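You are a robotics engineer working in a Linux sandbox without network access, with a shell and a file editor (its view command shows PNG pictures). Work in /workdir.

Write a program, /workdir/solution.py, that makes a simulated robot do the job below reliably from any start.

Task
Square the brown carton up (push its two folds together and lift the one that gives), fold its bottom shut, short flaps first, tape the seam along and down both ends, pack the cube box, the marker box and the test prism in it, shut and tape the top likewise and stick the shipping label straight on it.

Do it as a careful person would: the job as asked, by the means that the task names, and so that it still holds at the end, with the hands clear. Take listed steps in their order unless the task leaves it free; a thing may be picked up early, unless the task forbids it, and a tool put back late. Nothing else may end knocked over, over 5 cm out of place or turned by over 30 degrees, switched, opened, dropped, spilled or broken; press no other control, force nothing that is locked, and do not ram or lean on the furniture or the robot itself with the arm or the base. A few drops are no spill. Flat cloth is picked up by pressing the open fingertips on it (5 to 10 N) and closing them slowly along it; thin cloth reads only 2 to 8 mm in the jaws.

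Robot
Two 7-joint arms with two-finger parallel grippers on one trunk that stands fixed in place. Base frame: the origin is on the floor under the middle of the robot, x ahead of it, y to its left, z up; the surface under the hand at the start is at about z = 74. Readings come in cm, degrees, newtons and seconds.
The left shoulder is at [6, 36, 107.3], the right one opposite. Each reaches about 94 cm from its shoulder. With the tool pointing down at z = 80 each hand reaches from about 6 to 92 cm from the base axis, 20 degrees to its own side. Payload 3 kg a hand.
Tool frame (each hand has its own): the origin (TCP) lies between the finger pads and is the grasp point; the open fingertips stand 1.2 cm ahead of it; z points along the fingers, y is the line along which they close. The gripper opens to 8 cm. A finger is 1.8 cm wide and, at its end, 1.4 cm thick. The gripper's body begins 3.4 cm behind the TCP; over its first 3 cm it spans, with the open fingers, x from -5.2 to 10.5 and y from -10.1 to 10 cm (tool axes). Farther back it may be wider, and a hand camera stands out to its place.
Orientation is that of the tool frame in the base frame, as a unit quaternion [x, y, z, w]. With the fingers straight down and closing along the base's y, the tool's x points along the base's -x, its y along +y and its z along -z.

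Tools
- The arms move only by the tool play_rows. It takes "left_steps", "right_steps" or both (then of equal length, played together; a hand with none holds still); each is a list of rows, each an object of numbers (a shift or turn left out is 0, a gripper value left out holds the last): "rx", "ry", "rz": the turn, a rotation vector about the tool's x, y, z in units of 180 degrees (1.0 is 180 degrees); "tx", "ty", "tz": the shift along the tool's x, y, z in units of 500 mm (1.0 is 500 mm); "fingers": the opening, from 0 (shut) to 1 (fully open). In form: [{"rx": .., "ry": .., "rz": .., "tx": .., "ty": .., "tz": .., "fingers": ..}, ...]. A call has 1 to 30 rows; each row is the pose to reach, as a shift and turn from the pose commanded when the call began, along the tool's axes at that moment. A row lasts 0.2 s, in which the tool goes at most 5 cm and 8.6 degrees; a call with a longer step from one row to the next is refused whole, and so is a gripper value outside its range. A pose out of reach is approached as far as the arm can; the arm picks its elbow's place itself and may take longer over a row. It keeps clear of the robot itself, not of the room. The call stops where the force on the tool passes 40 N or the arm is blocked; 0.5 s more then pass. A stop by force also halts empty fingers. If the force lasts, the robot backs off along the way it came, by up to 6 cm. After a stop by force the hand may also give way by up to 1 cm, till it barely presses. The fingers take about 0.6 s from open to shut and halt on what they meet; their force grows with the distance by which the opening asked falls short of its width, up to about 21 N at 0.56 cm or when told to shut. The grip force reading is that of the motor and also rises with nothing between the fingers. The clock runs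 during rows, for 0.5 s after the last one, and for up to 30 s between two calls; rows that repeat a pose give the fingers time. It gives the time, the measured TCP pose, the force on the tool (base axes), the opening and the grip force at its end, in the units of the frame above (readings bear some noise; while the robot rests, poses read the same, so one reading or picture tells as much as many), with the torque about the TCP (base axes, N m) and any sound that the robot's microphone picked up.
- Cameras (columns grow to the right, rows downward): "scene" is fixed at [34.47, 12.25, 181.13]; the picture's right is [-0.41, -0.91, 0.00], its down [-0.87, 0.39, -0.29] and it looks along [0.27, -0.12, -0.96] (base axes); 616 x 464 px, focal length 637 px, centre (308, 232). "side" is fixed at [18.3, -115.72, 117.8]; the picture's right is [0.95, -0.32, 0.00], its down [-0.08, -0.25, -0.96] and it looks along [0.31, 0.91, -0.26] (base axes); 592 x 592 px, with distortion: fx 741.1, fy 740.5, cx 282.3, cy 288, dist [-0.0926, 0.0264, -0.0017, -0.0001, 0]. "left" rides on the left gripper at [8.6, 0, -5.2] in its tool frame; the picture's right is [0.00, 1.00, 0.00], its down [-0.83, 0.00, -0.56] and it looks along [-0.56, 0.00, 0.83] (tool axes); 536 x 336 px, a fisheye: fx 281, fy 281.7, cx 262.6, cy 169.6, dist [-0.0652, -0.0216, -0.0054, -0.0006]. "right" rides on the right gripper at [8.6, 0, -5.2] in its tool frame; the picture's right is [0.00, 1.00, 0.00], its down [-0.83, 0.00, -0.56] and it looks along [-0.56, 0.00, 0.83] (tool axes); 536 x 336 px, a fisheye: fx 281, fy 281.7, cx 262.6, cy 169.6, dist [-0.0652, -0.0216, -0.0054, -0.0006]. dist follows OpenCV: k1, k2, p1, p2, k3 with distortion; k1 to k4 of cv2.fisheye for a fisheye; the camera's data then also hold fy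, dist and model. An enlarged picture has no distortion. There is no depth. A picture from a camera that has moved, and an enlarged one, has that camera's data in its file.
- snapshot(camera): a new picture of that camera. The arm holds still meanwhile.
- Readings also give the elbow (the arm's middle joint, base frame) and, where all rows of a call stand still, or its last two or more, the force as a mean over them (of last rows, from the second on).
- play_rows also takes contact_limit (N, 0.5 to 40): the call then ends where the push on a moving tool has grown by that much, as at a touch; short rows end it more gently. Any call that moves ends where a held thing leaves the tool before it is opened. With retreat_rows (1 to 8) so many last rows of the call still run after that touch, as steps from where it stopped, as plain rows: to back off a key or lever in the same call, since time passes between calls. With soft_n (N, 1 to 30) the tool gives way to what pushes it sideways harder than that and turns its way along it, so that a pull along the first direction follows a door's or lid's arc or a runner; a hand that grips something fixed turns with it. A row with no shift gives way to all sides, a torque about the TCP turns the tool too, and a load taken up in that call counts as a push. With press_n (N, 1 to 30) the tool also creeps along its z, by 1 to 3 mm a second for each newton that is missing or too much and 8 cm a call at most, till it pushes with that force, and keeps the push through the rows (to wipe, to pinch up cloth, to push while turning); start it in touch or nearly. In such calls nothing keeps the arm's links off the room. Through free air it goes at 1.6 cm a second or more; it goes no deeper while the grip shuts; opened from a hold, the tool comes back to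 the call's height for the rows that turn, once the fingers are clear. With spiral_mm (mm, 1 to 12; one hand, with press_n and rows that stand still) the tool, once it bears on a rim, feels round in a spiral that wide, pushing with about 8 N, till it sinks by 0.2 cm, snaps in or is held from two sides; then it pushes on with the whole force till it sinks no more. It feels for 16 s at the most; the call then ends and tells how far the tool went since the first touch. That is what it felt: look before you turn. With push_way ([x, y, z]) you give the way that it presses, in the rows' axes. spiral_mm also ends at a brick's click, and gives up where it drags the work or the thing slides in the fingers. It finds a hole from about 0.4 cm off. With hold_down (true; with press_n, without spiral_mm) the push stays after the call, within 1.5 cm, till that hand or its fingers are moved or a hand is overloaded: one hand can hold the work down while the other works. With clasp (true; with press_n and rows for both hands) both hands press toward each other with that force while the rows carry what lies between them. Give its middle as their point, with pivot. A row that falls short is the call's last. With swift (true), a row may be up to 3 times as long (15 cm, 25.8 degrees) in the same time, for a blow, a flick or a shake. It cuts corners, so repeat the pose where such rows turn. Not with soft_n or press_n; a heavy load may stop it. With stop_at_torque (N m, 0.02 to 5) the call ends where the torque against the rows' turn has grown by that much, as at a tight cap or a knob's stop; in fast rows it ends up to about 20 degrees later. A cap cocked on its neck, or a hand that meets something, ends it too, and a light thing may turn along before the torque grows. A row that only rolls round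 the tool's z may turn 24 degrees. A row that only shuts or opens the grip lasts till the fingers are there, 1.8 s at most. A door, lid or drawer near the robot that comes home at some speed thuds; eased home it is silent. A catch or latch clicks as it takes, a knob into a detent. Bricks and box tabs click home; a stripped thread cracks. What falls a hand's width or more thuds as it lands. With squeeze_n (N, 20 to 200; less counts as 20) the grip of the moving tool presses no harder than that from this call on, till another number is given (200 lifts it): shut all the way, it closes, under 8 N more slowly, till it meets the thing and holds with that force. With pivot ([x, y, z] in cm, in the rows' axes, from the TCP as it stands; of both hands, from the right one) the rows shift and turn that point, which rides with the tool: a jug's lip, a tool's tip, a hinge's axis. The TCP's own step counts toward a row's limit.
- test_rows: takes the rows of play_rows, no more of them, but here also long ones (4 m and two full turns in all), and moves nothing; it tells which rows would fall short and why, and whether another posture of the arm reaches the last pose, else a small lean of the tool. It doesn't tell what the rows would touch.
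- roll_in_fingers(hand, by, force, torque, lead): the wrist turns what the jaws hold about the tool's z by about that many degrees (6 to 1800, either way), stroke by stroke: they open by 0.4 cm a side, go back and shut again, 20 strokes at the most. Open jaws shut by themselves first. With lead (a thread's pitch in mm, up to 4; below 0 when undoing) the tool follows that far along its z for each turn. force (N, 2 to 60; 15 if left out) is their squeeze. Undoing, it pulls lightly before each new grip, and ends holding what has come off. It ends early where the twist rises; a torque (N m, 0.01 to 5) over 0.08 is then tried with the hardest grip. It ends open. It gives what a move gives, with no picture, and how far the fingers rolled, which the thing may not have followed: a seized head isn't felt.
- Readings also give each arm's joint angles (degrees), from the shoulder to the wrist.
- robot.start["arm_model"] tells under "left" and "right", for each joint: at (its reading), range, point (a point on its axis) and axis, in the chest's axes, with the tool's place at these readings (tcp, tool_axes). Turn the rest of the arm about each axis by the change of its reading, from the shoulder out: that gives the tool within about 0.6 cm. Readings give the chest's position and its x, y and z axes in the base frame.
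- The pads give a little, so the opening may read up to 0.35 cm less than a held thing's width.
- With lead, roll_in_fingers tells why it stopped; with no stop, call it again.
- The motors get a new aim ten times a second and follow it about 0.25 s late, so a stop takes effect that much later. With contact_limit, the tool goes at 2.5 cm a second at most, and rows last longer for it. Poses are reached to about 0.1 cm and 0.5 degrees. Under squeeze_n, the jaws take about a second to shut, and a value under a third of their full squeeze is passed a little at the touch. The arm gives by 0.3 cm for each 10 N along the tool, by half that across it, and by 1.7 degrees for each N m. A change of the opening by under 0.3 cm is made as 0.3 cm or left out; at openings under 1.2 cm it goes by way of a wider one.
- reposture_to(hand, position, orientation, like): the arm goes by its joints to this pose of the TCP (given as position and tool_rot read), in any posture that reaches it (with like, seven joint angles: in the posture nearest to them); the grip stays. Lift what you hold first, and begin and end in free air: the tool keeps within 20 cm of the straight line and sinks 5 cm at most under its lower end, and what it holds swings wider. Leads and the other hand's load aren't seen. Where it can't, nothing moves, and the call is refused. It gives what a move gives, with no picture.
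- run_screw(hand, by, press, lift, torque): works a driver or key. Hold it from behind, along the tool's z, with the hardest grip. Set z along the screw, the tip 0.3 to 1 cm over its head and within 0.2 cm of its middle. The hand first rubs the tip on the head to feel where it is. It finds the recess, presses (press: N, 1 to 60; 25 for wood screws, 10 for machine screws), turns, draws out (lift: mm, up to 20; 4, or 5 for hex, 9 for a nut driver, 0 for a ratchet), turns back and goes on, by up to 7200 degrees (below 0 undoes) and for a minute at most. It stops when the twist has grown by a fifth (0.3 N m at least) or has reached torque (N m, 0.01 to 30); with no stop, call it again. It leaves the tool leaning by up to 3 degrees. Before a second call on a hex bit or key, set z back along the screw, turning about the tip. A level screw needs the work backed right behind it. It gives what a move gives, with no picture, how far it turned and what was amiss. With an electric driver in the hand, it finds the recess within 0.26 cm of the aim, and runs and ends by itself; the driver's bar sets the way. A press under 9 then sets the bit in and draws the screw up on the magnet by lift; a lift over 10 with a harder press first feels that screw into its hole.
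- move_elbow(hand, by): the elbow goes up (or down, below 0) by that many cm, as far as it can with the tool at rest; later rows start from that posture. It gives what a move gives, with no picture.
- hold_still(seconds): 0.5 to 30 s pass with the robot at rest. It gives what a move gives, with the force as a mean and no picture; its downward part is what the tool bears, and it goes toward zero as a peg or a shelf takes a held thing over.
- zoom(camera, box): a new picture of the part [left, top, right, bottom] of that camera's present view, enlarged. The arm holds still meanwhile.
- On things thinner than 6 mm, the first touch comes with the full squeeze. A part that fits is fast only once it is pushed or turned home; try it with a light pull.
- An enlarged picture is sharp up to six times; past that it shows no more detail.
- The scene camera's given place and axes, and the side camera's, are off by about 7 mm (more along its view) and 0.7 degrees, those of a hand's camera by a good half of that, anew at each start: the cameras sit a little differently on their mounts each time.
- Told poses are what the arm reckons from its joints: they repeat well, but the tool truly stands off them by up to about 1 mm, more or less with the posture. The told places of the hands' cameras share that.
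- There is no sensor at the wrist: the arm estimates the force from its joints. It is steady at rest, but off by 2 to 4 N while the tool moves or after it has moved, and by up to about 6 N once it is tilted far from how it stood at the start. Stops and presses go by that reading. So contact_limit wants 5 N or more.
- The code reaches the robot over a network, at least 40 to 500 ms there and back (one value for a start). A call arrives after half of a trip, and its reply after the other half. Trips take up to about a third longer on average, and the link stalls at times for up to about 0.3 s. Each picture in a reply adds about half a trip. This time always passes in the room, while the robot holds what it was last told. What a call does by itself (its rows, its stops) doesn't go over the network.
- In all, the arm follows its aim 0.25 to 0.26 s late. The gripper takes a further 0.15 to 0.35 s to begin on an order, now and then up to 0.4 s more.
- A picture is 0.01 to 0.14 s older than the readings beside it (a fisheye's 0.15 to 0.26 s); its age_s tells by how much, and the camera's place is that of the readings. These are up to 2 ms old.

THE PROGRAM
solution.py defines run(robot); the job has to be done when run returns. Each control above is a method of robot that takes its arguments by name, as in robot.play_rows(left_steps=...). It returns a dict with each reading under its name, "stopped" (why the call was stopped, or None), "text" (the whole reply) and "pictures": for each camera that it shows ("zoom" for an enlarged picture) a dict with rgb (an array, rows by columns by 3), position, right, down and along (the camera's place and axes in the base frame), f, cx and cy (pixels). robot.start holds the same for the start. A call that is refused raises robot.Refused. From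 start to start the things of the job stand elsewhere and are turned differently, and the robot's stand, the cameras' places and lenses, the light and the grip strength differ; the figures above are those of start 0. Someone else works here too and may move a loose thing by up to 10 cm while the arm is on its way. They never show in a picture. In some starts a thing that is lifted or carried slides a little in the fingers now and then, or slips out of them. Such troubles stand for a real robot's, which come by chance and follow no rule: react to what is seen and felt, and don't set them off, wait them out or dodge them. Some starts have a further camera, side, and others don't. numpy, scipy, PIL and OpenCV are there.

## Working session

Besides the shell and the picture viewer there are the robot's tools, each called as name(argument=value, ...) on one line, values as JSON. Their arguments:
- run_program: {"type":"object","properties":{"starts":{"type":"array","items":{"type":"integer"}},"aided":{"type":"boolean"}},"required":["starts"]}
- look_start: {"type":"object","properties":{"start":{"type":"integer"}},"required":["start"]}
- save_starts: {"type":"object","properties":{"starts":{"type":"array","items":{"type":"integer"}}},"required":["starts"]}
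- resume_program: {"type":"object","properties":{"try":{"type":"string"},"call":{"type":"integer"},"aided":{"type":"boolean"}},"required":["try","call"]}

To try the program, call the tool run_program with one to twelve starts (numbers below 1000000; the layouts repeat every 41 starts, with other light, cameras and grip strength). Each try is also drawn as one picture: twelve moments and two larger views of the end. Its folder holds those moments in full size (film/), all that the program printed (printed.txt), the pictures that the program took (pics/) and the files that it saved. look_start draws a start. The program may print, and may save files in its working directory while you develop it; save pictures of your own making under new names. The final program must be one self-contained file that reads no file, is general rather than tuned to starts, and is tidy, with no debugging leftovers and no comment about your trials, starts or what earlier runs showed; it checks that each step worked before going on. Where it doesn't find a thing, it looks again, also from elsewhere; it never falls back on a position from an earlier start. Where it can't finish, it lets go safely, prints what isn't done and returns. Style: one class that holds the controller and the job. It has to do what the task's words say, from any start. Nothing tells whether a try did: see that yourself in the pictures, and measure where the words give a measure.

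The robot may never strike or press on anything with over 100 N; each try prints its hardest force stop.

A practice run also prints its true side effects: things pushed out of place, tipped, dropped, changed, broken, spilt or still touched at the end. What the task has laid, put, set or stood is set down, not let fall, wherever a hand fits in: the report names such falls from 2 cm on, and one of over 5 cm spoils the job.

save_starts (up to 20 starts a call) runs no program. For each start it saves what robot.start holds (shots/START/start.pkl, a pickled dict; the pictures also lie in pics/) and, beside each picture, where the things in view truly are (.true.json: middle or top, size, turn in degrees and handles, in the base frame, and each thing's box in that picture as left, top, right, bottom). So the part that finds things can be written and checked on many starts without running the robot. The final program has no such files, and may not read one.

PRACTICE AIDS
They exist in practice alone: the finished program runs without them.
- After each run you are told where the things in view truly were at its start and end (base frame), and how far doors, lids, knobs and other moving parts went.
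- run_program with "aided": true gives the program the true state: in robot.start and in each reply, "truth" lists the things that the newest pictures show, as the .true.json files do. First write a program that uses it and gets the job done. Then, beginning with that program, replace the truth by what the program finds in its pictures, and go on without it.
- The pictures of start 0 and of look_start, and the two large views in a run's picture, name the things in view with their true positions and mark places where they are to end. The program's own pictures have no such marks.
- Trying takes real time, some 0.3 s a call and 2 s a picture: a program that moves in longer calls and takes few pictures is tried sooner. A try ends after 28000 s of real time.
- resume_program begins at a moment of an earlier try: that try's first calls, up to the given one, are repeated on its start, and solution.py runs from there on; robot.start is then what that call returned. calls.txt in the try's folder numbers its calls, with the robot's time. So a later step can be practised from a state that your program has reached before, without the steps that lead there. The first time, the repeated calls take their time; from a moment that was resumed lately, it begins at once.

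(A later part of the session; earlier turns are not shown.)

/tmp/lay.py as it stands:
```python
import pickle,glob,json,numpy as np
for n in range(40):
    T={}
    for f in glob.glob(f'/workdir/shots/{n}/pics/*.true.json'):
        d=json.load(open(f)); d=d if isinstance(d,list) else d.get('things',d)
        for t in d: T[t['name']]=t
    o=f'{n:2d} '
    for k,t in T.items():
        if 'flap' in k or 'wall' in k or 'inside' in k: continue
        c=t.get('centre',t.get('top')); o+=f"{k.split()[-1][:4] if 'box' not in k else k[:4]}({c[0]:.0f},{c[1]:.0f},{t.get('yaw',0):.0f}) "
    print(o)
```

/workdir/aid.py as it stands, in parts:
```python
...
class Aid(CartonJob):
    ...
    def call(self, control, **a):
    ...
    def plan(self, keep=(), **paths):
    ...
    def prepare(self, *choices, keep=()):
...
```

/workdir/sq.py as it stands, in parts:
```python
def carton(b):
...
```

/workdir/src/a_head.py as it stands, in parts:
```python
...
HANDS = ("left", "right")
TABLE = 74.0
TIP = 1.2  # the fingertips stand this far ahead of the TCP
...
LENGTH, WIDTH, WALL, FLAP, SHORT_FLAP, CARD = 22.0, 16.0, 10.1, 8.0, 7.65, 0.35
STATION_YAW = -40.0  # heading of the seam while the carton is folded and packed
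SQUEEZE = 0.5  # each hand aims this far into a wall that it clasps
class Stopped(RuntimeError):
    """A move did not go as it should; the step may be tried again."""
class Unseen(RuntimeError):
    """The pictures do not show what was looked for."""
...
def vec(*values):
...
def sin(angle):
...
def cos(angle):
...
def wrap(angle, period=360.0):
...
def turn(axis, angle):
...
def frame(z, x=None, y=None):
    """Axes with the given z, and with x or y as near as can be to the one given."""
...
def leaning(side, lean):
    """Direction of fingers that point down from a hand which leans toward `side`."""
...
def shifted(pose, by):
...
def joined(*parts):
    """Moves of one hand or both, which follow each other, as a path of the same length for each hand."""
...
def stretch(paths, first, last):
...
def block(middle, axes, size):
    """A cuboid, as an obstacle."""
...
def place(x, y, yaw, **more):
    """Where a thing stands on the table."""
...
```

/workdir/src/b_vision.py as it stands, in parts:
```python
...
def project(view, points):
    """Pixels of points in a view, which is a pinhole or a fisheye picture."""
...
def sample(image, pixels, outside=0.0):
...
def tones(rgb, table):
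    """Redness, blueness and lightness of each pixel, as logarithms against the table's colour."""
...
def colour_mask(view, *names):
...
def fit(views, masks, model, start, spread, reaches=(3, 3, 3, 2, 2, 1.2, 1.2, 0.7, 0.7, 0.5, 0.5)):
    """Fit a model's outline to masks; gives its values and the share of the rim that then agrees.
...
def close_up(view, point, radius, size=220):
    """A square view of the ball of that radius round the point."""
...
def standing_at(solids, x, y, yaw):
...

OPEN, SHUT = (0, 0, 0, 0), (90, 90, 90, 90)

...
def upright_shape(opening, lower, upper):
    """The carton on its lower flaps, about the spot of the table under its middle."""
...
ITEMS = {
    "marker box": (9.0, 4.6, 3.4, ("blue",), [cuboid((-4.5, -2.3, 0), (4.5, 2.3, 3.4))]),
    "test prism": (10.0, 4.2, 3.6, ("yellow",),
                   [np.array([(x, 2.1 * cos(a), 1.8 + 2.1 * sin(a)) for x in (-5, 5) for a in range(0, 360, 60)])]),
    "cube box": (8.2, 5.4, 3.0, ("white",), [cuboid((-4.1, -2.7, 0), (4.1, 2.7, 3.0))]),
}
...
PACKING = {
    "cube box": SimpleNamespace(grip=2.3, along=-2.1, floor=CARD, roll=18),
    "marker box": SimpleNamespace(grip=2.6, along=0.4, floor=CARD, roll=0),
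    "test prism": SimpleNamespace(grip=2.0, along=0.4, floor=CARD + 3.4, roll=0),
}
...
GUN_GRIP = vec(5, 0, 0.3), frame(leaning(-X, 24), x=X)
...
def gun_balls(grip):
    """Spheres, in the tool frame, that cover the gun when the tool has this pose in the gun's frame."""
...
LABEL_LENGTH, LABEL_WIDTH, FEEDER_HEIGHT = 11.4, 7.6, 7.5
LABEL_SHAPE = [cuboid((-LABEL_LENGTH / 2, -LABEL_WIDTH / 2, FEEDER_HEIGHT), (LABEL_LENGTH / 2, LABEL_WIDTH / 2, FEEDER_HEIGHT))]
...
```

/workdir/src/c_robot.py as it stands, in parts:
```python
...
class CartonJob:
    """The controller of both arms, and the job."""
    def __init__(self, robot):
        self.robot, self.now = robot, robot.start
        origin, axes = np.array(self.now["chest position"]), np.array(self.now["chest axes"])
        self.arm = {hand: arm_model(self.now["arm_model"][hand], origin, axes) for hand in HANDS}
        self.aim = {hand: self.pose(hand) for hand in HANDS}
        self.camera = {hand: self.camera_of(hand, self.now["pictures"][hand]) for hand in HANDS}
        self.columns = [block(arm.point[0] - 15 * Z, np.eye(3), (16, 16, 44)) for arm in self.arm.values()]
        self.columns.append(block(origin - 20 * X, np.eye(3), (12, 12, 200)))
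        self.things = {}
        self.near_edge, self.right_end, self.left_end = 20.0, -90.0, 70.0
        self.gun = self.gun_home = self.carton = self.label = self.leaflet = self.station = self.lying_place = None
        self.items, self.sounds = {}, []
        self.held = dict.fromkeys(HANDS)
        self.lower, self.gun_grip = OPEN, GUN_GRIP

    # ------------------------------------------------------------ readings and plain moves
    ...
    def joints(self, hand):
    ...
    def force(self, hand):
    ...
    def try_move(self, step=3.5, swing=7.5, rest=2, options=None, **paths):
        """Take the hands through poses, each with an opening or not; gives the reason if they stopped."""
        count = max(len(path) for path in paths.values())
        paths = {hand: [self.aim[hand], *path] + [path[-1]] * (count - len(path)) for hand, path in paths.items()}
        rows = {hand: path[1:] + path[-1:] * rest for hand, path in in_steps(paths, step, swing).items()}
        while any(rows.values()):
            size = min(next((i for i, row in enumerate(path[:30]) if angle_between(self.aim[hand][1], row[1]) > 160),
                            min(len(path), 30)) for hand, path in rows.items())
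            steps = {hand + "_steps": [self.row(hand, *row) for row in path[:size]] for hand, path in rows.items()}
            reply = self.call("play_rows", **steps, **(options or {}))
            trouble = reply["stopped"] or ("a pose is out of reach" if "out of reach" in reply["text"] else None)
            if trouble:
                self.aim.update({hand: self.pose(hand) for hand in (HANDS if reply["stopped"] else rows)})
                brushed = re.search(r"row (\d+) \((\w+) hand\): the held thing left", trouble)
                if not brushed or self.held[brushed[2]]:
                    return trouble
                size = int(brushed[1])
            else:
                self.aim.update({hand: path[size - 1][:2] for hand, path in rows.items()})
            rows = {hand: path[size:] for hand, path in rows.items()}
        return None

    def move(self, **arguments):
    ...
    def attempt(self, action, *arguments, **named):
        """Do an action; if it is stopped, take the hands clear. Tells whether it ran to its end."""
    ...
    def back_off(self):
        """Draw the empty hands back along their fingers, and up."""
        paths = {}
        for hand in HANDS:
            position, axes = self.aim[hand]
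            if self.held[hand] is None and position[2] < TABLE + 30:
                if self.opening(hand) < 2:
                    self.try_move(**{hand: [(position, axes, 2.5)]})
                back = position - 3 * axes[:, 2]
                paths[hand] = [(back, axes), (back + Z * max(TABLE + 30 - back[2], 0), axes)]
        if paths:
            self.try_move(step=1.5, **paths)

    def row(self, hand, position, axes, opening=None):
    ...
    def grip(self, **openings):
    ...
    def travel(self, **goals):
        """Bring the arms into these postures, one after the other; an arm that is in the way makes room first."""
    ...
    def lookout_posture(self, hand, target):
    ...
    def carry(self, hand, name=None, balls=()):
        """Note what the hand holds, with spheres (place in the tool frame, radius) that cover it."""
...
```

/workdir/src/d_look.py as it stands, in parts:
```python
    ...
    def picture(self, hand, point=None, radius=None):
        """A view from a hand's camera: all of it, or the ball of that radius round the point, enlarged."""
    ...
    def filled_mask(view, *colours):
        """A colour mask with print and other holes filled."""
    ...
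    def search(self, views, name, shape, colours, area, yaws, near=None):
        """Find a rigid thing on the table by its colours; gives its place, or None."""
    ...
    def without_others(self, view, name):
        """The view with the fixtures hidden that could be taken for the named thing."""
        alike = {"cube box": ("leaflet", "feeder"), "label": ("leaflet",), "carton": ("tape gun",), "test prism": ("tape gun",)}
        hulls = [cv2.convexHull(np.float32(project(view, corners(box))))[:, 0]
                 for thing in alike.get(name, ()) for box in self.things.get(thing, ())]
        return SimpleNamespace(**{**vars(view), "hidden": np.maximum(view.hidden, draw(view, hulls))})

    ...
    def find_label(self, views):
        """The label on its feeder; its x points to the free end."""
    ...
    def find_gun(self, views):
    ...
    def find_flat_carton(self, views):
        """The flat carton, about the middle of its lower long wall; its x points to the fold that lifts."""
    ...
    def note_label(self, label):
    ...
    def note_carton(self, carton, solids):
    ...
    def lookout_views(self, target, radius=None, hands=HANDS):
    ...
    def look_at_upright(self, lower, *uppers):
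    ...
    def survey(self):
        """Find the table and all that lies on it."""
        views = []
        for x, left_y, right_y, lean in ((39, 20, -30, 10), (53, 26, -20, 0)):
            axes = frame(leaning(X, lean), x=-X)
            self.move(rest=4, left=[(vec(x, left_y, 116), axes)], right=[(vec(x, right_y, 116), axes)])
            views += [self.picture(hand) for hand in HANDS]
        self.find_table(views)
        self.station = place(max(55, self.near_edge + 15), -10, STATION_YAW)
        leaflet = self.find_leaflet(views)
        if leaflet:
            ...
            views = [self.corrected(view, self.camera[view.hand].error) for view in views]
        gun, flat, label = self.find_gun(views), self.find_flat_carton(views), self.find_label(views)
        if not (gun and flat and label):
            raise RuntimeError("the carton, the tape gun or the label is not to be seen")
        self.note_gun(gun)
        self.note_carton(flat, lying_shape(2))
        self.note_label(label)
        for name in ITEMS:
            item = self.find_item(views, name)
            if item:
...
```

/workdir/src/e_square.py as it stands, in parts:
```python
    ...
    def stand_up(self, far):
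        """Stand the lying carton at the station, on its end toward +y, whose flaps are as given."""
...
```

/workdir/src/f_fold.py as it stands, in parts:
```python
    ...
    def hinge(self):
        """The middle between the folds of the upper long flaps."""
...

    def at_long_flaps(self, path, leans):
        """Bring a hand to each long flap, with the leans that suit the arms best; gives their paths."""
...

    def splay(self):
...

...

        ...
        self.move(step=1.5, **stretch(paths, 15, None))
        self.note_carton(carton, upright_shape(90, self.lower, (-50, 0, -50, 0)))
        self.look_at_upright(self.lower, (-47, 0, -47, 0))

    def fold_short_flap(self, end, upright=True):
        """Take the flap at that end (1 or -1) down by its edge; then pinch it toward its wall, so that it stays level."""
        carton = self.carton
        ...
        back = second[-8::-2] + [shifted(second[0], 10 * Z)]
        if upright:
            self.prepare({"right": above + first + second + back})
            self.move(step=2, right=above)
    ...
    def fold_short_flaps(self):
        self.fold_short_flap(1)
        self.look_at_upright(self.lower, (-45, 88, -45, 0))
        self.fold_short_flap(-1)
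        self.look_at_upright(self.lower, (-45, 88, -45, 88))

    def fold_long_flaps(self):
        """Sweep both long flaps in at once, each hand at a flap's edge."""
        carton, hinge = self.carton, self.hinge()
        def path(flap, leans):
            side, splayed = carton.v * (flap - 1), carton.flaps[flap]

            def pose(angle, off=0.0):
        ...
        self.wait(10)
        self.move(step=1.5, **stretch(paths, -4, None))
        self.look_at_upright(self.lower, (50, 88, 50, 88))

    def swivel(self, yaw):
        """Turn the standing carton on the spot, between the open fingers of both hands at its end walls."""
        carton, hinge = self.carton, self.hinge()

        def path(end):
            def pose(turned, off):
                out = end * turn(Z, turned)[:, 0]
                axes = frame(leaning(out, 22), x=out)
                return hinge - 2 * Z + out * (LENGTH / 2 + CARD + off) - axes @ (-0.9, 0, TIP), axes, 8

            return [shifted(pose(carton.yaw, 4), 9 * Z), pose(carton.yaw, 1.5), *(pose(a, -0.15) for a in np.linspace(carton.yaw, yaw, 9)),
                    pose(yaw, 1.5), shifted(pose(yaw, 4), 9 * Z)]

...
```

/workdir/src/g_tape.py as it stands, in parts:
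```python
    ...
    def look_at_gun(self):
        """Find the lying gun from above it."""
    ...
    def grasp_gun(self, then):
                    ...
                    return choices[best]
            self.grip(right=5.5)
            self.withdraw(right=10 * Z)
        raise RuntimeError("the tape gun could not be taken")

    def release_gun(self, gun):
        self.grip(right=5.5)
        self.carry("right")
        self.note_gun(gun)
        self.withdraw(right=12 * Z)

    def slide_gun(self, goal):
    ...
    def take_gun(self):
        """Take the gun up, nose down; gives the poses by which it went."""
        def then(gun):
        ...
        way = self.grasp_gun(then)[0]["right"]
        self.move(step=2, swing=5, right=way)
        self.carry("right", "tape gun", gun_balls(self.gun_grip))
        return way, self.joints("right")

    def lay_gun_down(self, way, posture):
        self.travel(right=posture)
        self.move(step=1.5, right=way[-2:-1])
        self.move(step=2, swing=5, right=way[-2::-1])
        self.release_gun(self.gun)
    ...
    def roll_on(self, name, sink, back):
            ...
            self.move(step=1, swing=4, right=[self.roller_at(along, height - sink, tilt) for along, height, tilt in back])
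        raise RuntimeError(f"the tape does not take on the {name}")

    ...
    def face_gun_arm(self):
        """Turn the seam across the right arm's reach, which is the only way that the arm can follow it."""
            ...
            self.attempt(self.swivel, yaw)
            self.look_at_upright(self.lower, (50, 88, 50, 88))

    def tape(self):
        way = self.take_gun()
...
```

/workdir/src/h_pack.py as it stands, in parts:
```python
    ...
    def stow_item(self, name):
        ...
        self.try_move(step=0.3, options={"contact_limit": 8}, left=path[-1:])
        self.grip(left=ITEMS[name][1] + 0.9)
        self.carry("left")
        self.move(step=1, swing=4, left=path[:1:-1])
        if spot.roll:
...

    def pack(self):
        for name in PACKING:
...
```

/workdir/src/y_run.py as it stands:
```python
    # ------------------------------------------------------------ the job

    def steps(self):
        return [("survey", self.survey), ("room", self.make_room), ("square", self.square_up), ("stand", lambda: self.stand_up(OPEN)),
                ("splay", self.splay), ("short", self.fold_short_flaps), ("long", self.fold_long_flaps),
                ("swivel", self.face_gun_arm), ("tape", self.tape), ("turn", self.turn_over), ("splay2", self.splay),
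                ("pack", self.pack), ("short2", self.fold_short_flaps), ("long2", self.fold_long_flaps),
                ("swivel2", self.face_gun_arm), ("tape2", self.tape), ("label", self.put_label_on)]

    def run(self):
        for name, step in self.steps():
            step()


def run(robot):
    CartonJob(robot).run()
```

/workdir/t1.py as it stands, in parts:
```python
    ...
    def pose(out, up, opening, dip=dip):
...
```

View /workdir/v/a.png

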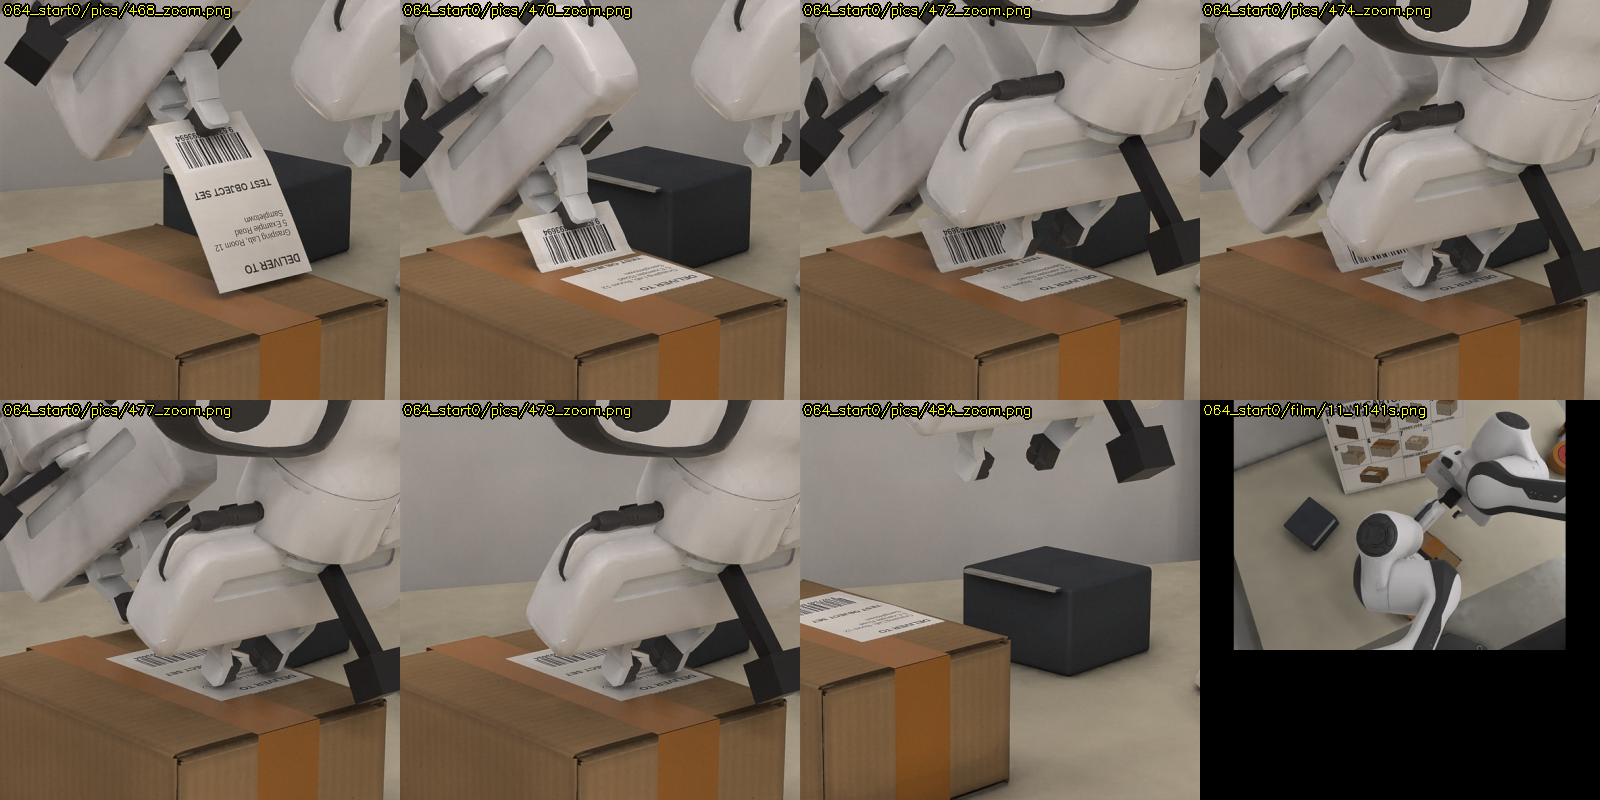

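```bash
cd /workdir
cat > src/i_label.py <<'E'

    # ------------------------------------------------------------ the label

    @staticmethod
    def label_poses(label, level, camera, points):
        """The tool's poses at the free end of a label that lies, or is to lie, at that place and level.

        Each point gives how far in from that end and how high the lower pad's edge is, the fingers' dip and their opening.
        """
        end, poses = label.at + level * Z + label.u * LABEL_LENGTH / 2, []
        for inward, up, dip, opening in points:
            along, across = -label.u * cos(dip) - Z * sin(dip), Z * cos(dip) - label.u * sin(dip)
            position = end - label.u * inward + Z * up - TIP * along + across * opening / 2
            poses.append((position, frame(along, x=camera * label.v), opening))
        return poses

    def label_place(self):
        """Where the leaflet shows the label: on one long flap, in line with the seam."""
        return place(*(self.carton.at + 4.1 * self.carton.v)[:2], self.carton.yaw + 180)

    def peeling(self, camera):
        return self.label_poses(self.label, FEEDER_HEIGHT, camera, (
            (-4, 6, 35, 3.5), (-1.5, -1.5, 35, 3.5), (1.6, -1.5, 35, 3.5), (1.6, -0.8, 35, 3.5),
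            *((1.9, 1.1, 35, opening) for opening in (3.5, 2.6, 1.7, 0)),
            (3, 2.8, 45, 0), (5, 5.6, 55, 0), (7, 9, 60, 0), (7, 20, 60, 0)))

    def laying(self, camera):
        return self.label_poses(self.label_place(), LID, camera, (
            (4.9, 13, 45, 0), (4.9, 8.2, 45, 0), (4.9, 7.4, 45, 0), (3.7, 5.6, 45, 0), (2.9, 4, 47, 0), (2.1, 1.5, 50, 0),
            (2.1, 1.5, 50, 2), (-1.5, 1.7, 55, 2), (-4, 4, 60, 2), (-12, 14, 70, 2)))

    def look_at_feeder(self):
        """The label on its feeder, seen from close by or else from the lookouts; None if it isn't there."""
        label = self.label
        self.prepare({"left": [(label.at + 10 * label.u + 26 * Z, frame(leaning(label.u, 5), x=label.u))]})
        self.grip(left=8)
        return self.find_label([self.picture("left")]) or self.find_label(self.lookout_views(label.at))

    def take_label(self):
        """Pinch the label's free end and peel it off the feeder; gives the side on which the camera is."""
        label = self.look_at_feeder()
        if label is None:
            raise RuntimeError("the label is not on its feeder")
        self.note_label(label)
        camera = min((1, -1), key=lambda side: self.plan(left=self.peeling(side))[0] + self.plan(left=self.laying(side))[0])
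        path = self.peeling(camera)
        self.prepare({"left": path})
        self.move(step=1.5, left=path[:2])
        self.move(step=0.4, left=path[2:8])
        self.grip(left=0)
        self.carry("left", "label", [((x, 0, z), 2.4) for x in (-2, 2) for z in (1.5, 5.5, 9)])
        self.move(step=0.6, swing=3, left=path[8:-1])
        self.move(step=2, left=path[-1:])
        return camera

    def dab(self, along, height, opening, lean=0.0):
        """The right fingertips over the label's place, that far from its middle toward its free end."""
        label = self.label_place()
        axes = frame(leaning(-label.u, lean), x=-label.u)
        return label.at + label.u * along + Z * (LID + height) - axes @ (0.9 * (lean > 0), 0, TIP), axes, opening

    def stick_label(self, camera):
        """Roll the label down from its far end, and hold it there while the fingers let go."""
        left = self.laying(camera)
        hold = [self.dab(along, height, 2.5, 22) for along, height in ((-17, 10), (-3.8, 1.5), (-3.8, -0.5), (-3.8, 3))]
        self.prepare(joined({"left": left[:6]}, {"right": hold[:3]}, {"left": left[6:]}))
        self.move(step=1.5, left=left[1:2])
        self.move(step=0.4, left=left[2:6])
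        self.move(step=1.5, right=hold[1:2])
        self.move(step=0.4, right=hold[2:3])
        self.carry("left")
        self.move(step=0.3, left=left[6:8])
        self.move(step=1.5, left=left[8:])
        self.move(step=1.5, right=hold[3:])

    def press_label(self):
        """Press the label on all over; by dabs, as a stroke would drag the carton."""
        path = [self.dab(along, height, opening) for opening in (0.6, 4.2) for along in np.linspace(-4.7, 4.7, 6)
                for height in (1, -0.5, -0.5, -0.5, 1)]
        path = [shifted(path[0], 3 * Z), *path, shifted(path[-1], 10 * Z)]
        self.prepare({"right": path})
        self.move(step=0.8, right=path)

    def put_label_on(self):
        self.stick_label(self.take_label())
        self.press_label()
E
python - <<'E'
import re
s=open('/workdir/src/a_head.py').read()
s=s.replace('''STATION_YAW =''','''LID = WALL + 2 * CARD  # height of the shut carton
STATION_YAW =''')
open('/workdir/src/a_head.py','w').write(s)
E
cat > ex2.py <<'E'

_mv = Aid.move
def _move(self, **a):
    _mv(self, **a)
    if self.stage == "label" and self.pose("left")[0][1] < 8 and self.pose("left")[0][2] < 110:
        self.call("zoom", camera="side", box=[216, 200, 376, 360]); t = self.T.get("shipping label"); c = self.carton
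        print(self.force("left"), self.force("right"), self.opening("left"), t and ((vec(*t["centre"]) - c.at) @ c.axes, wrap(t["yaw"] - 90 - c.yaw), t["tilt"]), self.sounds[-2:])
Aid.move = _move
def _end(self):
    print("label", self.label.at, self.label.yaw)
    self.slide_gun(self.gun_home); self.look_at_upright(SHUT, SHUT)
_st = Aid.steps
Aid.steps = lambda self: _st(self) + [("end", lambda: _end(self))]
E
./mk from=059:tape2 first=label ex2.py
```

```text
resume 059_start0 call 392
```

resume_program(try="059_start0", call=392, aided=true)

```text
start 0: the program ran to its end; ended at 1182 s after 54 calls; force stops 0; side effects: none; picture: runs/065_start0/film.png
truly, at the start (base frame, cm): brown carton middle [59.2, -11.2, 74.2], turned -86.0 degrees; cube box middle [45.8, 42.3, 75.5], turned -3.0 degrees; brown carton inside top [54.8, -11.6, 82.3], turned -86.0 degrees; marker box middle [51.3, 20.2, 75.7], turned 110.0 degrees; test prism middle [58.3, 35.9, 75.8], turned 150.0 degrees; shipping label middle [71.8, 23.9, 81.5], turned -61.0 degrees; brown carton left bottom flap middle [50.3, -8.9, 74.8], turned to 0.0 degrees (shut 90.0, open 0.0); brown carton front bottom flap middle [50.1, -11.9, 74.2], turned to 0.0 degrees (shut 90.0, open 0.0); brown carton left wall middle [59.0, -8.2, 74.8], turned to 2.0 degrees (shut 90.0, open 0.0); brown carton back bottom flap middle [51.3, -27.9, 75.1], turned to 0.0 degrees (shut 90.0, open 0.0); brown carton back wall middle [60.4, -27.2, 75.1], turned to 178.0 degrees (shut 90.0, open 0.0); brown carton right bottom flap middle [51.9, -30.8, 74.5], turned to -0.0 degrees (shut 90.0, open 0.0); brown carton right wall middle [60.7, -30.2, 74.5], turned to 2.0 degrees (shut 90.0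, open 0.0); brown carton left top flap middle [67.7, -7.6, 74.8], turned to 0.0 degrees (shut 90.0, open 0.0); brown carton front top flap middle [68.3, -10.5, 74.2], turned to 0.0 degrees (shut 90.0, open 0.0); brown carton back top flap middle [69.5, -26.5, 75.1], turned to 0.0 degrees (shut 90.0, open 0.0)
truly, at the end (base frame, cm): brown carton middle [61.1, -9.5, 79.2], turned -69.0 degrees; brown carton inside top [53.5, -12.4, 74.8], turned -69.0 degrees; shipping label middle [57.1, -10.9, 84.5], turned -159.0 degrees; brown carton left top flap middle [50.9, -5.8, 83.9], turned to 89.9 degrees (shut 90.0, open 0.0); brown carton left wall middle [49.4, -2.0, 79.2], turned to 89.7 degrees (shut 90.0, open 0.0); brown carton right top flap middle [56.0, -19.1, 83.9], turned to 89.9 degrees (shut 90.0, open 0.0); brown carton back top flap middle [49.6, -14.0, 84.3], turned to 89.9 degrees (shut 90.0, open 0.0); brown carton front top flap middle [57.3, -11.0, 84.3], turned to 90.2 degrees (shut 90.0, open 0.0); brown carton back wall middle [45.8, -15.4, 79.3], turned to 90.3 degrees (shut 90.0, open 0.0); brown carton right wall middle [57.5, -22.9, 79.2], turned to 89.7 degrees (shut 90.0, open 0.0); red tape gun middle [58.0, -44.6, 76.9], turned 10.0 degrees; brown carton left bottom flap middle [50.9, -5.8, 74.6], turned to 89.7 degrees (shut 90.0, open 0.0)
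truly, parts that move: brown carton left bottom flap turns from 90 (shut) to 0 (open) degrees: 0 at the start, 0 to 89.7 on the way, 89.7 at the end; brown carton front bottom flap turns from 90 (shut) to 0 (open) degrees: 0 at the start, 0 to 0 on the way, 0 at the end; brown carton left wall turns from 90 (shut) to 0 (open) degrees: 2 at the start, 2 to 89.7 on the way, 89.7 at the end; brown carton back bottom flap turns from 90 (shut) to 0 (open) degrees: 0 at the start, 0 to 90 on the way, 89.9 at the end; brown carton back wall turns from 90 (shut) to 0 (open) degrees: 178 at the start, 90.3 to 178 on the way, 90.3 at the end; brown carton right bottom flap turns from 90 (shut) to 0 (open) degrees: -0 at the start, -0 to -0 on the way, -0 at the end; brown carton right wall turns from 90 (shut) to 0 (open) degrees: 2 at the start, 2 to 89.7 on the way, 89.7 at the end; brown carton left top flap turns from 90 (shut) to 0 (open) degrees: 0 at the start, 0 to 89.9 on the way, 89.9 at the end
[-0.3  2.   0.7] [0.1 1.  0.9] 0.04 (array([ 1.7,  3.9, 15.4]), np.float64(179.57757988257248), 55) []
[0.1 1.3 3.1] [-0.2  0.9  0.6] 0.04 (array([ 0.5,  3.9, 12. ]), np.float64(179.57757988257248), 0) []
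[0.5 0.7 4.4] [0.4 1.1 1.4] 0.04 (array([ 0.5,  4. , 11.9]), np.float64(-179.42242011742752), 0) []
[0.7 0.6 3.6] [-1.2  0.2  7. ] 0.04 (array([ 0.5,  4. , 11.9]), np.float64(-179.42242011742752), 0) []
[0.5 0.2 0. ] [-1.1  0.4  7.2] 2.03 (array([-0.2,  4.1, 10.6]), np.float64(-179.42242011742752), 0) []
[-0.1  0.6  0.1] [-1.2  0.3  6.9] 2.03 (array([-0.2,  4.1, 10.6]), np.float64(-179.42242011742752), 0) []
[0.3 0.2 0.5] [-0.1 -0.  -0.7] 2.03 (array([-0.1,  3.9, 10.6]), np.float64(-179.42242011742752), 0) []
== label call 430 t 1156 cpu 2
label [71.5 23.8 74. ] 208.74282268173997
saw [ 53.5 -12.3] y-68.9 o90.8 f[87. 90. 93. 91.] s0.78 | C[61.1, -9.5, 79.2] y-69 t90 I[53.5, -12.4, 74.8] w[89.7] b-,-,-,90 t90,90,90,90 
== end call 446 t 1182 cpu 1
```

```bash
cd /workdir; cat lay.py | head -60; sed -n 1,40p ks.py
```

```text
import json,glob,numpy as np
from lib import *
def truth(s):
    T={}
    for f in sorted(glob.glob(f'shots/{s}/pics/*.true.json')):
        d=json.load(open(f))
        for t in (d if isinstance(d,list) else d['things']): T[t['name'].replace('brown carton ','')]=t
    if 'brown carton' not in T:
        w=T.get('right wall') or T.get('back wall') or T.get('left wall'); v=-A(w['axis']); u=np.cross(v,Z)
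        off={'right':11,'back':27,'left':5}[w['name'].split()[2]]
        T['brown carton']=dict(centre=list(A(w['pivot'])-u*off),yaw=float(np.degrees(np.arctan2(u[1],u[0]))))
    return T
def rect(t):
    c=A(t['centre'][:2]); a,b=t['size'][:2]; R=rot(Z,t['yaw'])[:2,:2]
    return A([c+R@A([i*a/2,j*b/2]) for i,j in((1,1),(-1,1),(-1,-1),(1,-1))])
if __name__=='__main__':
    import cv2
    ims=[]
    for s in range(40):
        T=truth(s); im=np.full((270,390,3),255,np.uint8); f=lambda P:np.int32([[195-p[1]*2.8,270-(p[0]-22)*2.8] for p in P])
        c=T['brown carton']; C=A(c['centre'][:2]); R=rot(Z,c['yaw'])[:2,:2]
        cv2.fillPoly(im,[f([C+R@A(p) for p in((-11,-13.1),(27,-13.1),(27,13.1),(-11,13.1))])],(90,140,190))
        cv2.polylines(im,[f([C+R@A(p) for p in((5,-13.1),(5,-5))])],0,(0,0,0))
        for n,t in T.items():
            if 'size' in t and 'centre' in t and n!='brown carton':
                col={'cube box':(160,160,160),'marker box':(200,80,0),'test prism':(0,200,255),'shipping label':(0,0,0),'red tape gun':(0,0,255)}.get(n,(0,160,0))
                cv2.polylines(im,[f(rect(t))],1,col,2)
        for x in(40,60,80,100): cv2.line(im,tuple(f([(x,70)])[0]),tuple(f([(x,66)])[0]),(0,0,0))
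        cv2.line(im,tuple(f([(22,0)])[0]),tuple(f([(28,0)])[0]),(0,0,0))
        cv2.putText(im,str(s),(5,20),0,.7,(0,0,0),2); cv2.rectangle(im,(0,0),(389,269),(200,200,200)); ims.append(im)
    cv2.imwrite('v/a.png',np.vstack([np.hstack(ims[i:i+5]) for i in range(0,40,5)]))
    print(sorted({n for s in range(40) for n in truth(s)}))
from kp import *
import sys,time
ROLLER=A([23.4,-3.45,0]); GRIP=A([5.0,0,0.3])
def gun(roller,psi,t,tau):
    gx=-Z*cd(psi)-t*sd(psi); gy=-t*cd(psi)+Z*sd(psi); G=np.column_stack([gx,gy,np.cross(gx,gy)])
    return A(roller)+G@(GRIP-ROLLER),G@frame(-Z*cd(tau)+X*sd(tau),x=-X)
def longpose(H,o,a,out=0,xs=1):
    lean=np.interp(a,[5,45],[0,40]); R=frame(-Z*cd(lean)-o*sd(lean),x=o*xs); n=o*cd(a)+Z*sd(a); e=-o*sd(a)+Z*cd(a); P=H+o*(8+out)+n*.35
    return P+e*(7 if a<=50 else 4.7)-R@A([0,0,1.2]),R
def gaps(h,Q,boxes):
    k=KIN[h]; B=k.balls(Q.reshape(-1,7)); g=np.minimum(np.minimum(56-B[...,1],B[...,2]-72),99)
    g[:,20:]=99
    for box in boxes: g=np.minimum(g,box_gap(B,box))
    for y in(36,-36):
        d=np.hypot(B[...,0]-6,B[...,1]-y)-7; d=np.hypot(np.maximum(d,0),np.maximum(B[...,2]-107,0))
        if (y>0)==(h=='left'): d[:,:8]=99
        g=np.minimum(g,d)
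    return (g-k.rad).min(1).reshape(Q.shape[:-1])
def cands(h,path,boxes,K=12):
    k=KIN[h]; ps=dense(path,5,10); q=k.postures(*ps[0],n=120)
    if not len(q): return None
    Q,err=k.follow(q,ps); marg=np.minimum(Q-k.lim[:,0],k.lim[:,1]-Q).min((0,2)); gap=gaps(h,Q,boxes).min(0)
    sp=np.abs(np.diff(Q,axis=0)).max((0,2))
    sc=np.minimum(np.minimum(marg/4,gap),np.minimum((40-sp)/3,8))-np.maximum(err-.3,0)*10
    o=np.argsort(-sc)[:K]; return Q[:,o],sc[o],marg[o],gap[o]
def one(h,path,boxes):
    c=cands(h,path,boxes); return -99 if c is None else c[1][0]
def two(pl,pr,boxes):
    a,b=cands('left',pl,boxes,20),cands('right',pr,boxes,20)
    if a is None or b is None: return -99
    n=8; ia=np.linspace(0,len(a[0])-1,n).round().astype(int); ib=np.linspace(0,len(b[0])-1,n).round().astype(int)
    BA=KIN['left'].balls(a[0][ia].reshape(-1,7)).reshape(n,-1,24,3)[:,:,3:]; BB=KIN['right'].balls(b[0][ib].reshape(-1,7)).reshape(n,-1,24,3)[:,:,3:]
    r=KIN['left'].rad[3:]
    D=(np.linalg.norm(BA[:,:,None,:,None]-BB[:,None,:,None,:],axis=-1)-r[:,None]-r).min((0,3,4))
    S=np.minimum(np.minimum(a[1][:,None],b[1]),D); return S.max()
def phases(xe,xc,yc,phi,top,tau=30):
    t=A([-cd(phi),sd(phi),0]); s=np.cross(t,Z); c=A([xc,yc,top]); L=xe+37
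    R=rot(Y,30); boxes=[(A([L+7.6,-15,87.2])+R@X*3,R,A([3,27,15.3])),(A([xe+30,22,77.7]),np.eye(3),A([10,10,3.8]))]
    g=lambda a,z,psi:gun(c+t*a+Z*z,psi,t,tau)
    tape=[g(-14,-5.5,-45),g(-12.5,1.5,-45),g(-9,1,0),g(2,1,0),g(11,1,5),g(12.6,0,65),g(12.6,-5.5,65),g(12.6,-5.5,35)]
```

```bash
cd /workdir; cp -r src old/src_065; python - <<'E'
def sub(f,a,b,n=1):
    s=open(f).read(); assert s.count(a)>=1,(f,a); open(f,'w').write(s.replace(a,b) if n==0 else s.replace(a,b,n))
c='src/c_robot.py'
sub(c,'''        self.sounds += re.findall(r"\\w+", " ".join(re.findall(r"heard: (.*)", reply["text"])))
        return reply
''','''        self.sounds += re.findall(r"\\w+", " ".join(re.findall(r"heard: (.*)", reply["text"])))
        for hand in HANDS:
            emptied = self.held[hand] != "label" and self.opening(hand) < 1
            if self.held[hand] and (emptied or re.search(rf"{hand} hand\\W+the held thing left", reply["text"])):
                name = self.held[hand]
                self.carry(hand)
                self.aim = {each: self.pose(each) for each in HANDS}
                raise Stopped(f"the {name} slipped out of the hand")
        return reply
''')
sub(c,'''            reply = self.call("play_rows", **steps, **(options or {}))
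''','''            try:
                reply = self.call("play_rows", **steps, **(options or {}))
            except self.robot.Refused as refusal:
                return str(refusal)
''')
sub(c,'''                brushed = re.search(r"row (\\d+) \\((\\w+) hand\\): the held thing left", trouble)
                if not brushed or self.held[brushed[2]]:
''','''                brushed = re.search(r"row (\\d+) \\(\\w+ hand\\): the held thing left", trouble)
                if not brushed:
''')
sub(c,'''        """Draw the empty hands back along their fingers, and up."""
        paths = {}
        for hand in HANDS:
            position, axes = self.aim[hand]
            if self.held[hand] is None and position[2] < TABLE + 30:
                if self.opening(hand) < 2:
                    self.try_move(**{hand: [(position, axes, 2.5)]})
                back = position - 3 * axes[:, 2]
                paths[hand] = [(back, axes), (back + Z * max(TABLE + 30 - back[2], 0), axes)]
        if paths:
            self.try_move(step=1.5, **paths)
''','''        """Draw the hands back along their fingers, and up."""
        for hand in HANDS[::-1]:
            position, axes = self.aim[hand]
            if self.held[hand] is None and self.now[hand + "_gripper_force"] > 5:
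                self.try_move(**{hand: [(position, axes, min(self.opening(hand) + 2.5, 8))]})
            back, clear = position - 3 * axes[:, 2], TABLE + (38 if self.held[hand] == "tape gun" else 27)
            if position[2] < clear:
                self.try_move(step=1.5, **{hand: [(back, axes), (back + Z * max(clear - back[2], 0), axes)]})
''')
sub(c,'''        self.lower, self.gun_grip = OPEN, GUN_GRIP
''','''        self.lower, self.gun_grip, self.gun_way = OPEN, GUN_GRIP, None
''')

d='src/d_look.py'
sub(d,'''"carton": ("tape gun",), "test prism"''','''"carton": ("tape gun", "label"),
                 "test prism"''')
sub(d,'''        views = []
        for x, left_y, right_y, lean in ((39, 20, -30, 10), (53, 26, -20, 0)):
            axes = frame(leaning(X, lean), x=-X)
            self.move(rest=4, left=[(vec(x, left_y, 116), axes)], right=[(vec(x, right_y, 116), axes)])
            views += [self.picture(hand) for hand in HANDS]
''','''        def views_from(x, left_y, right_y, lean):
            axes = frame(leaning(X, lean), x=-X)
            self.move(rest=4, left=[(vec(x, left_y, 116), axes)], right=[(vec(x, right_y, 116), axes)])
            return [self.picture(hand) for hand in HANDS]

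        views = views_from(39, 20, -30, 10) + views_from(53, 26, -20, 0)
''')
sub(d,'''        gun, flat, label = self.find_gun(views), self.find_flat_carton(views), self.find_label(views)
        if not (gun and flat and label):
            raise''','''        gun, flat, label = self.find_gun(views), self.find_flat_carton(views), self.find_label(views)
        for spot in ((46, 8, -45, 10), (62, 22, -35, 5)):
            if not (gun and flat and label):
                views = views_from(*spot)
                gun, flat = gun or self.find_gun(views), flat or self.find_flat_carton(views)
                label = label or self.find_label(views)
        if not (gun and flat and label):
            raise''')

f='src/f_fold.py'
sub(f,'''    def at_long_flaps(self''','''    def work_on_flaps(self, action, wanted, flaps, trouble):
        """Do an action till the pictures show these upper flaps near the angles wanted."""
        for _ in range(3):
            before = self.carton.flaps
            wanted = [wanted[i] if i in flaps else before[i] for i in range(4)]
            self.attempt(action)
            now = self.look_at_upright(self.lower, wanted, before).flaps
            if all(now[i] / wanted[i] > 1 - 14 / abs(wanted[i]) for i in flaps):
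                return
        raise RuntimeError(trouble)

    def at_long_flaps(self''')
sub(f,'''        self.note_carton(carton, upright_shape(90, self.lower, (-50, 0, -50, 0)))
        self.look_at_upright(self.lower, (-47, 0, -47, 0))
''','''        self.note_carton(carton, upright_shape(90, self.lower, (-50, 0, -50, 0)))

    def spread_long_flaps(self):
        self.work_on_flaps(self.splay, (-47, 0, -47, 0), (0, 2), "the long flaps do not stay out of the way")
''')
sub(f,'''    def fold_short_flap(self, end, upright=True):''','''    def fold_short_flap(self, end):''')
sub(f,'''        if upright:
''','''        if carton.flaps[2 - end] < 45:
''')
sub(f,'''        self.fold_short_flap(1)
        self.look_at_upright(self.lower, (-45, 88, -45, 0))
        self.fold_short_flap(-1)
        self.look_at_upright(self.lower, (-45, 88, -45, 88))
''','''        for end in (1, -1):
            self.work_on_flaps(lambda: self.fold_short_flap(end), SHUT, [2 - end], "a short flap does not stay down")
''')
sub(f,'''    def fold_long_flaps(self):
        """Sweep both long flaps in at once, each hand at a flap's edge."""''','''    def sweep_long_flaps(self):
        """Sweep both long flaps in at once, each hand at a flap's edge."""''')
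sub(f,'''carton.v * (flap - 1), carton.flaps[flap]
''','''carton.v * (flap - 1), min(carton.flaps[flap], -5)
''')
sub(f,'''        self.move(step=1.5, **stretch(paths, -4, None))
        self.look_at_upright(self.lower, (50, 88, 50, 88))
''','''        self.move(step=1.5, **stretch(paths, -4, None))

    def fold_long_flaps(self):
        """Fold the long flaps in; if the short ones are in their way, fold those again first."""
        for _ in range(3):
            before = self.carton.flaps
            self.attempt(self.sweep_long_flaps)
            flaps = self.look_at_upright(self.lower, FOLDED, before, (-10, 85, -10, 85)).flaps
            if min(flaps[::2]) > 36:
                return
            if -35 < max(flaps[::2]) < 15:
                self.spread_long_flaps()
                self.fold_short_flaps()
        raise RuntimeError("the long flaps do not fold in")
''')
sub('src/b_vision.py','OPEN, SHUT = (0, 0, 0, 0), (90, 90, 90, 90)','OPEN, FOLDED, SHUT = (0, 0, 0, 0), (50, 88, 50, 88), (90, 90, 90, 90)')

g='src/g_tape.py'
sub(g,'''        """Take the gun up, nose down; gives the poses by which it went."""''','''        """Take the gun up, nose down, and note the way by which it went."""''')
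sub(g,'''        self.move(step=2, swing=5, right=way)
        self.carry("right", "tape gun", gun_balls(self.gun_grip))
        return way, self.joints("right")

    def lay_gun_down(self, way, posture):
''','''        self.carry("right", "tape gun", gun_balls(self.gun_grip))
        self.move(step=2, swing=5, right=way)
        self.gun_way = way, self.joints("right")

    def lay_gun_down(self):
        way, posture = self.gun_way
''')
sub(g,'''        self.grip(right=5.5)
        self.carry("right")
''','''        self.carry("right")
        self.grip(right=5.5)
''')
sub(g,'''        raise RuntimeError(f"the tape does not take on the {name}")''','''        raise Stopped(f"the tape does not take on the {name}")''')
sub(g,'''self.look_at_upright(self.lower, (50, 88, 50, 88))''','''self.look_at_upright(self.lower, self.carton.flaps)''')
s=open(g).read(); s=s[:s.index('    def tape(self):')]+'''    def bare_stretches(self):
        """How many spots along the seam and down its ends do not show the tape, which is yellower than the card beside it."""
        carton, top, bare = self.carton, self.hinge() + CARD * Z, 0
        for hand, end in zip(HANDS, (-1, 1)):
            out = end * carton.u
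            self.prepare(*({hand: [(top + 13 * side + 17 * Z, frame(leaning(side, 5), x=side))]}
                           for side in (turn(Z, by) @ out for by in (0, -15, 15))))
            self.grip(**{hand: 8})
            view = self.picture(hand)
            spots = [top + out * along for along in np.arange(0, 10.5, 2)]
            spots += [top + out * (LENGTH / 2 + CARD) - Z * down for down in (1.3, 3.3)]
            pixels = project(view, np.array([[spot + carton.v * v for v in (-0.8, 0, 0.8, -6, -5, 5, 6)] for spot in spots]))
            blueness = sample(view.tones[1], pixels)
            bare += np.sum(np.median(blueness[:, 3:], axis=1) - np.median(blueness[:, :3], axis=1) < 0.1)
        return bare

    def tape(self):
        """Tape the seam and look the tape over; a pass that leaves a gap is followed by another."""
        for _ in range(3):
            self.face_gun_arm()
            if self.attempt(self.take_gun):
                self.attempt(self.lay_tape)
            if self.held["right"]:
                self.attempt(self.lay_gun_down)
            if min(self.look_at_upright(self.lower, SHUT, FOLDED).flaps[::2]) > 80 and not self.bare_stretches():
                return
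        raise RuntimeError("the tape does not cover the seam and its ends")

'''; open(g,'w').write(s)

h='src/h_pack.py'
sub(h,'''        self.grip(left=ITEMS[name][1] + 0.9)
        self.carry("left")
''','''        self.carry("left")
        self.grip(left=ITEMS[name][1] + 0.9)
''')
s=open(h).read(); s=s[:s.index('    def pack(self):')]+'''    def lies_in_carton(self, name):
        """Look down into the carton for the item's colour."""
        carton = self.carton
        self.prepare({"left": [(carton.at - 2 * carton.v + 33 * Z, frame(leaning(carton.v, 25), x=-carton.v))]})
        self.grip(left=8)
        view = self.picture("left")
        floor = np.stack(np.meshgrid(np.arange(-10, 10, 0.5), np.arange(-7, 7, 0.5), [4]), -1)[:, :, 0]
        return sample(colour_mask(view, *ITEMS[name][3]), project(view, carton.at + floor @ carton.axes.T)).sum() / 4 > 8

    def pack_item(self, name):
        for _ in range(5):
            if self.held["left"] or self.attempt(self.take_item, name):
                self.attempt(self.stow_item, name)
                self.look_at_upright(self.lower, self.carton.flaps)
                if not self.held["left"] and self.lies_in_carton(name):
                    return
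        raise RuntimeError(f"the {name} could not be packed")

    def pack(self):
        self.spread_long_flaps()
        for name in PACKING:
            self.pack_item(name)
'''; open(h,'w').write(s)

i='src/i_label.py'
s=open(i).read(); s=s[:s.index('    def put_label_on(self):')]+'''    def label_skew(self):
        """By how much the label on the carton is turned from the seam."""
        goal = self.label_place()
        self.things["label"] = [block(goal.at + LID * Z, goal.axes, (LABEL_LENGTH + 2, LABEL_WIDTH + 2, 0.2))]
        self.look_at_upright(SHUT, SHUT)
        goal, shape = self.label_place(), [LABEL_SHAPE[0] + (LID - FEEDER_HEIGHT) * Z]
        views = [close_up(view, goal.at + LID * Z, 11) for view in self.lookout_views(goal.at + LID * Z, 12)]
        values, agree = fit(views, [self.filled_mask(view, "white") for view in views],
                            lambda values, _: standing_at(shape, *values), (*goal.at[:2], goal.yaw), (5, 5, 20))
        if agree < 0.5:
            raise Unseen("the label is not to be seen on the carton")
        return wrap(values[2] - goal.yaw)

    def put_label_on(self):
        for _ in range(3):
            if self.attempt(self.take_label) and self.attempt(self.stick_label):
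                break
        self.attempt(self.press_label)
        skew = self.label_skew()
        if abs(skew) > 6:
            raise RuntimeError(f"the label is askew by {abs(skew):.0f} degrees")
'''
s=s.replace('''        """Pinch the label's free end and peel it off the feeder; gives the side on which the camera is."""
''','''        """Pinch the label's free end and peel it off the feeder."""
''').replace('''        camera = min((1, -1), key=lambda side: self.plan(left=self.peeling(side))[0] + self.plan(left=self.laying(side))[0])
        path = self.peeling(camera)
''','''        self.label_side = min((1, -1), key=lambda side: self.plan(left=self.peeling(side))[0] + self.plan(left=self.laying(side))[0])
        path = self.peeling(self.label_side)
''').replace('''        return camera
''','').replace('def stick_label(self, camera):','def stick_label(self):').replace('left = self.laying(camera)','left = self.laying(self.label_side)')
s=s.replace('if self.attempt(self.take_label) and self','if (self.held["left"] or self.attempt(self.take_label)) and self')
open(i,'w').write(s)
sub(c,'self.lower, self.gun_grip, self.gun_way = OPEN, GUN_GRIP, None','self.lower, self.gun_grip, self.gun_way, self.label_side = OPEN, GUN_GRIP, None, 1')

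open('src/y_run.py','w').write('''
    # ------------------------------------------------------------ the job

    def tidy_up(self):
        """Put the gun back where it lay, and take the hands away."""
        for _ in range(3):
            self.attempt(self.slide_gun, self.gun_home)
            gun = self.look_at_gun()
            if np.linalg.norm(gun.at - self.gun_home.at) < 2 and abs(wrap(gun.yaw - self.gun_home.yaw)) < 12:
                return self.travel(**{hand: self.lookout_posture(hand, self.station.at) for hand in HANDS})
        raise RuntimeError("the tape gun is not where it lay")

    def steps(self):
        return [("survey", self.survey), ("room", self.make_room), ("square", self.square_up), ("stand", lambda: self.stand_up(OPEN)),
                ("splay", self.spread_long_flaps), ("short", self.fold_short_flaps), ("long", self.fold_long_flaps),
                ("tape", self.tape), ("turn", self.turn_over),
                ("pack", self.pack), ("short2", self.fold_short_flaps), ("long2", self.fold_long_flaps),
                ("tape2", self.tape), ("label", self.put_label_on), ("tidy", self.tidy_up)]

    def run(self):
        for name, step in self.steps():
            step()


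def run(robot):
    CartonJob(robot).run()
''')
E
grep -h "held thing left" runs/05*/log.txt | head -3 | cut -c1-400; grep -h "gripper_force" -r runs/059_start0/calls.txt | head -2
```

```text
78 play t194 l[ 38.7  13.  115. ] F[ 0.2  0.  -0.1] g0.00 q[ 36 -34  -1 141   3  65 -25] r[ 58.4 -18.4  89.6] F[-1.3  1.4  1.9] g2.91 q[ 19  16   0 127   0  38   0] !stopped in row 28 (right hand): the held thing left the tool; the commanded pose is now the measured one []
## ! 78 stopped in row 28 (right hand): the held thing left the tool; the commanded pose is now the measured one 
94 play t241 l[ 38.7  13.  115. ] F[0.3 1.3 0.3] g0.00 q[ 35 -34  -1 141   3  65 -25] r[52.1 -0.6 89.7] F[-1.2 -0.4  3.5] g2.74 q[ 34  19   3 120  -2  40  21] !stopped in row 28 (right hand): the held thing left the tool; the commanded pose is now the measured one []
```

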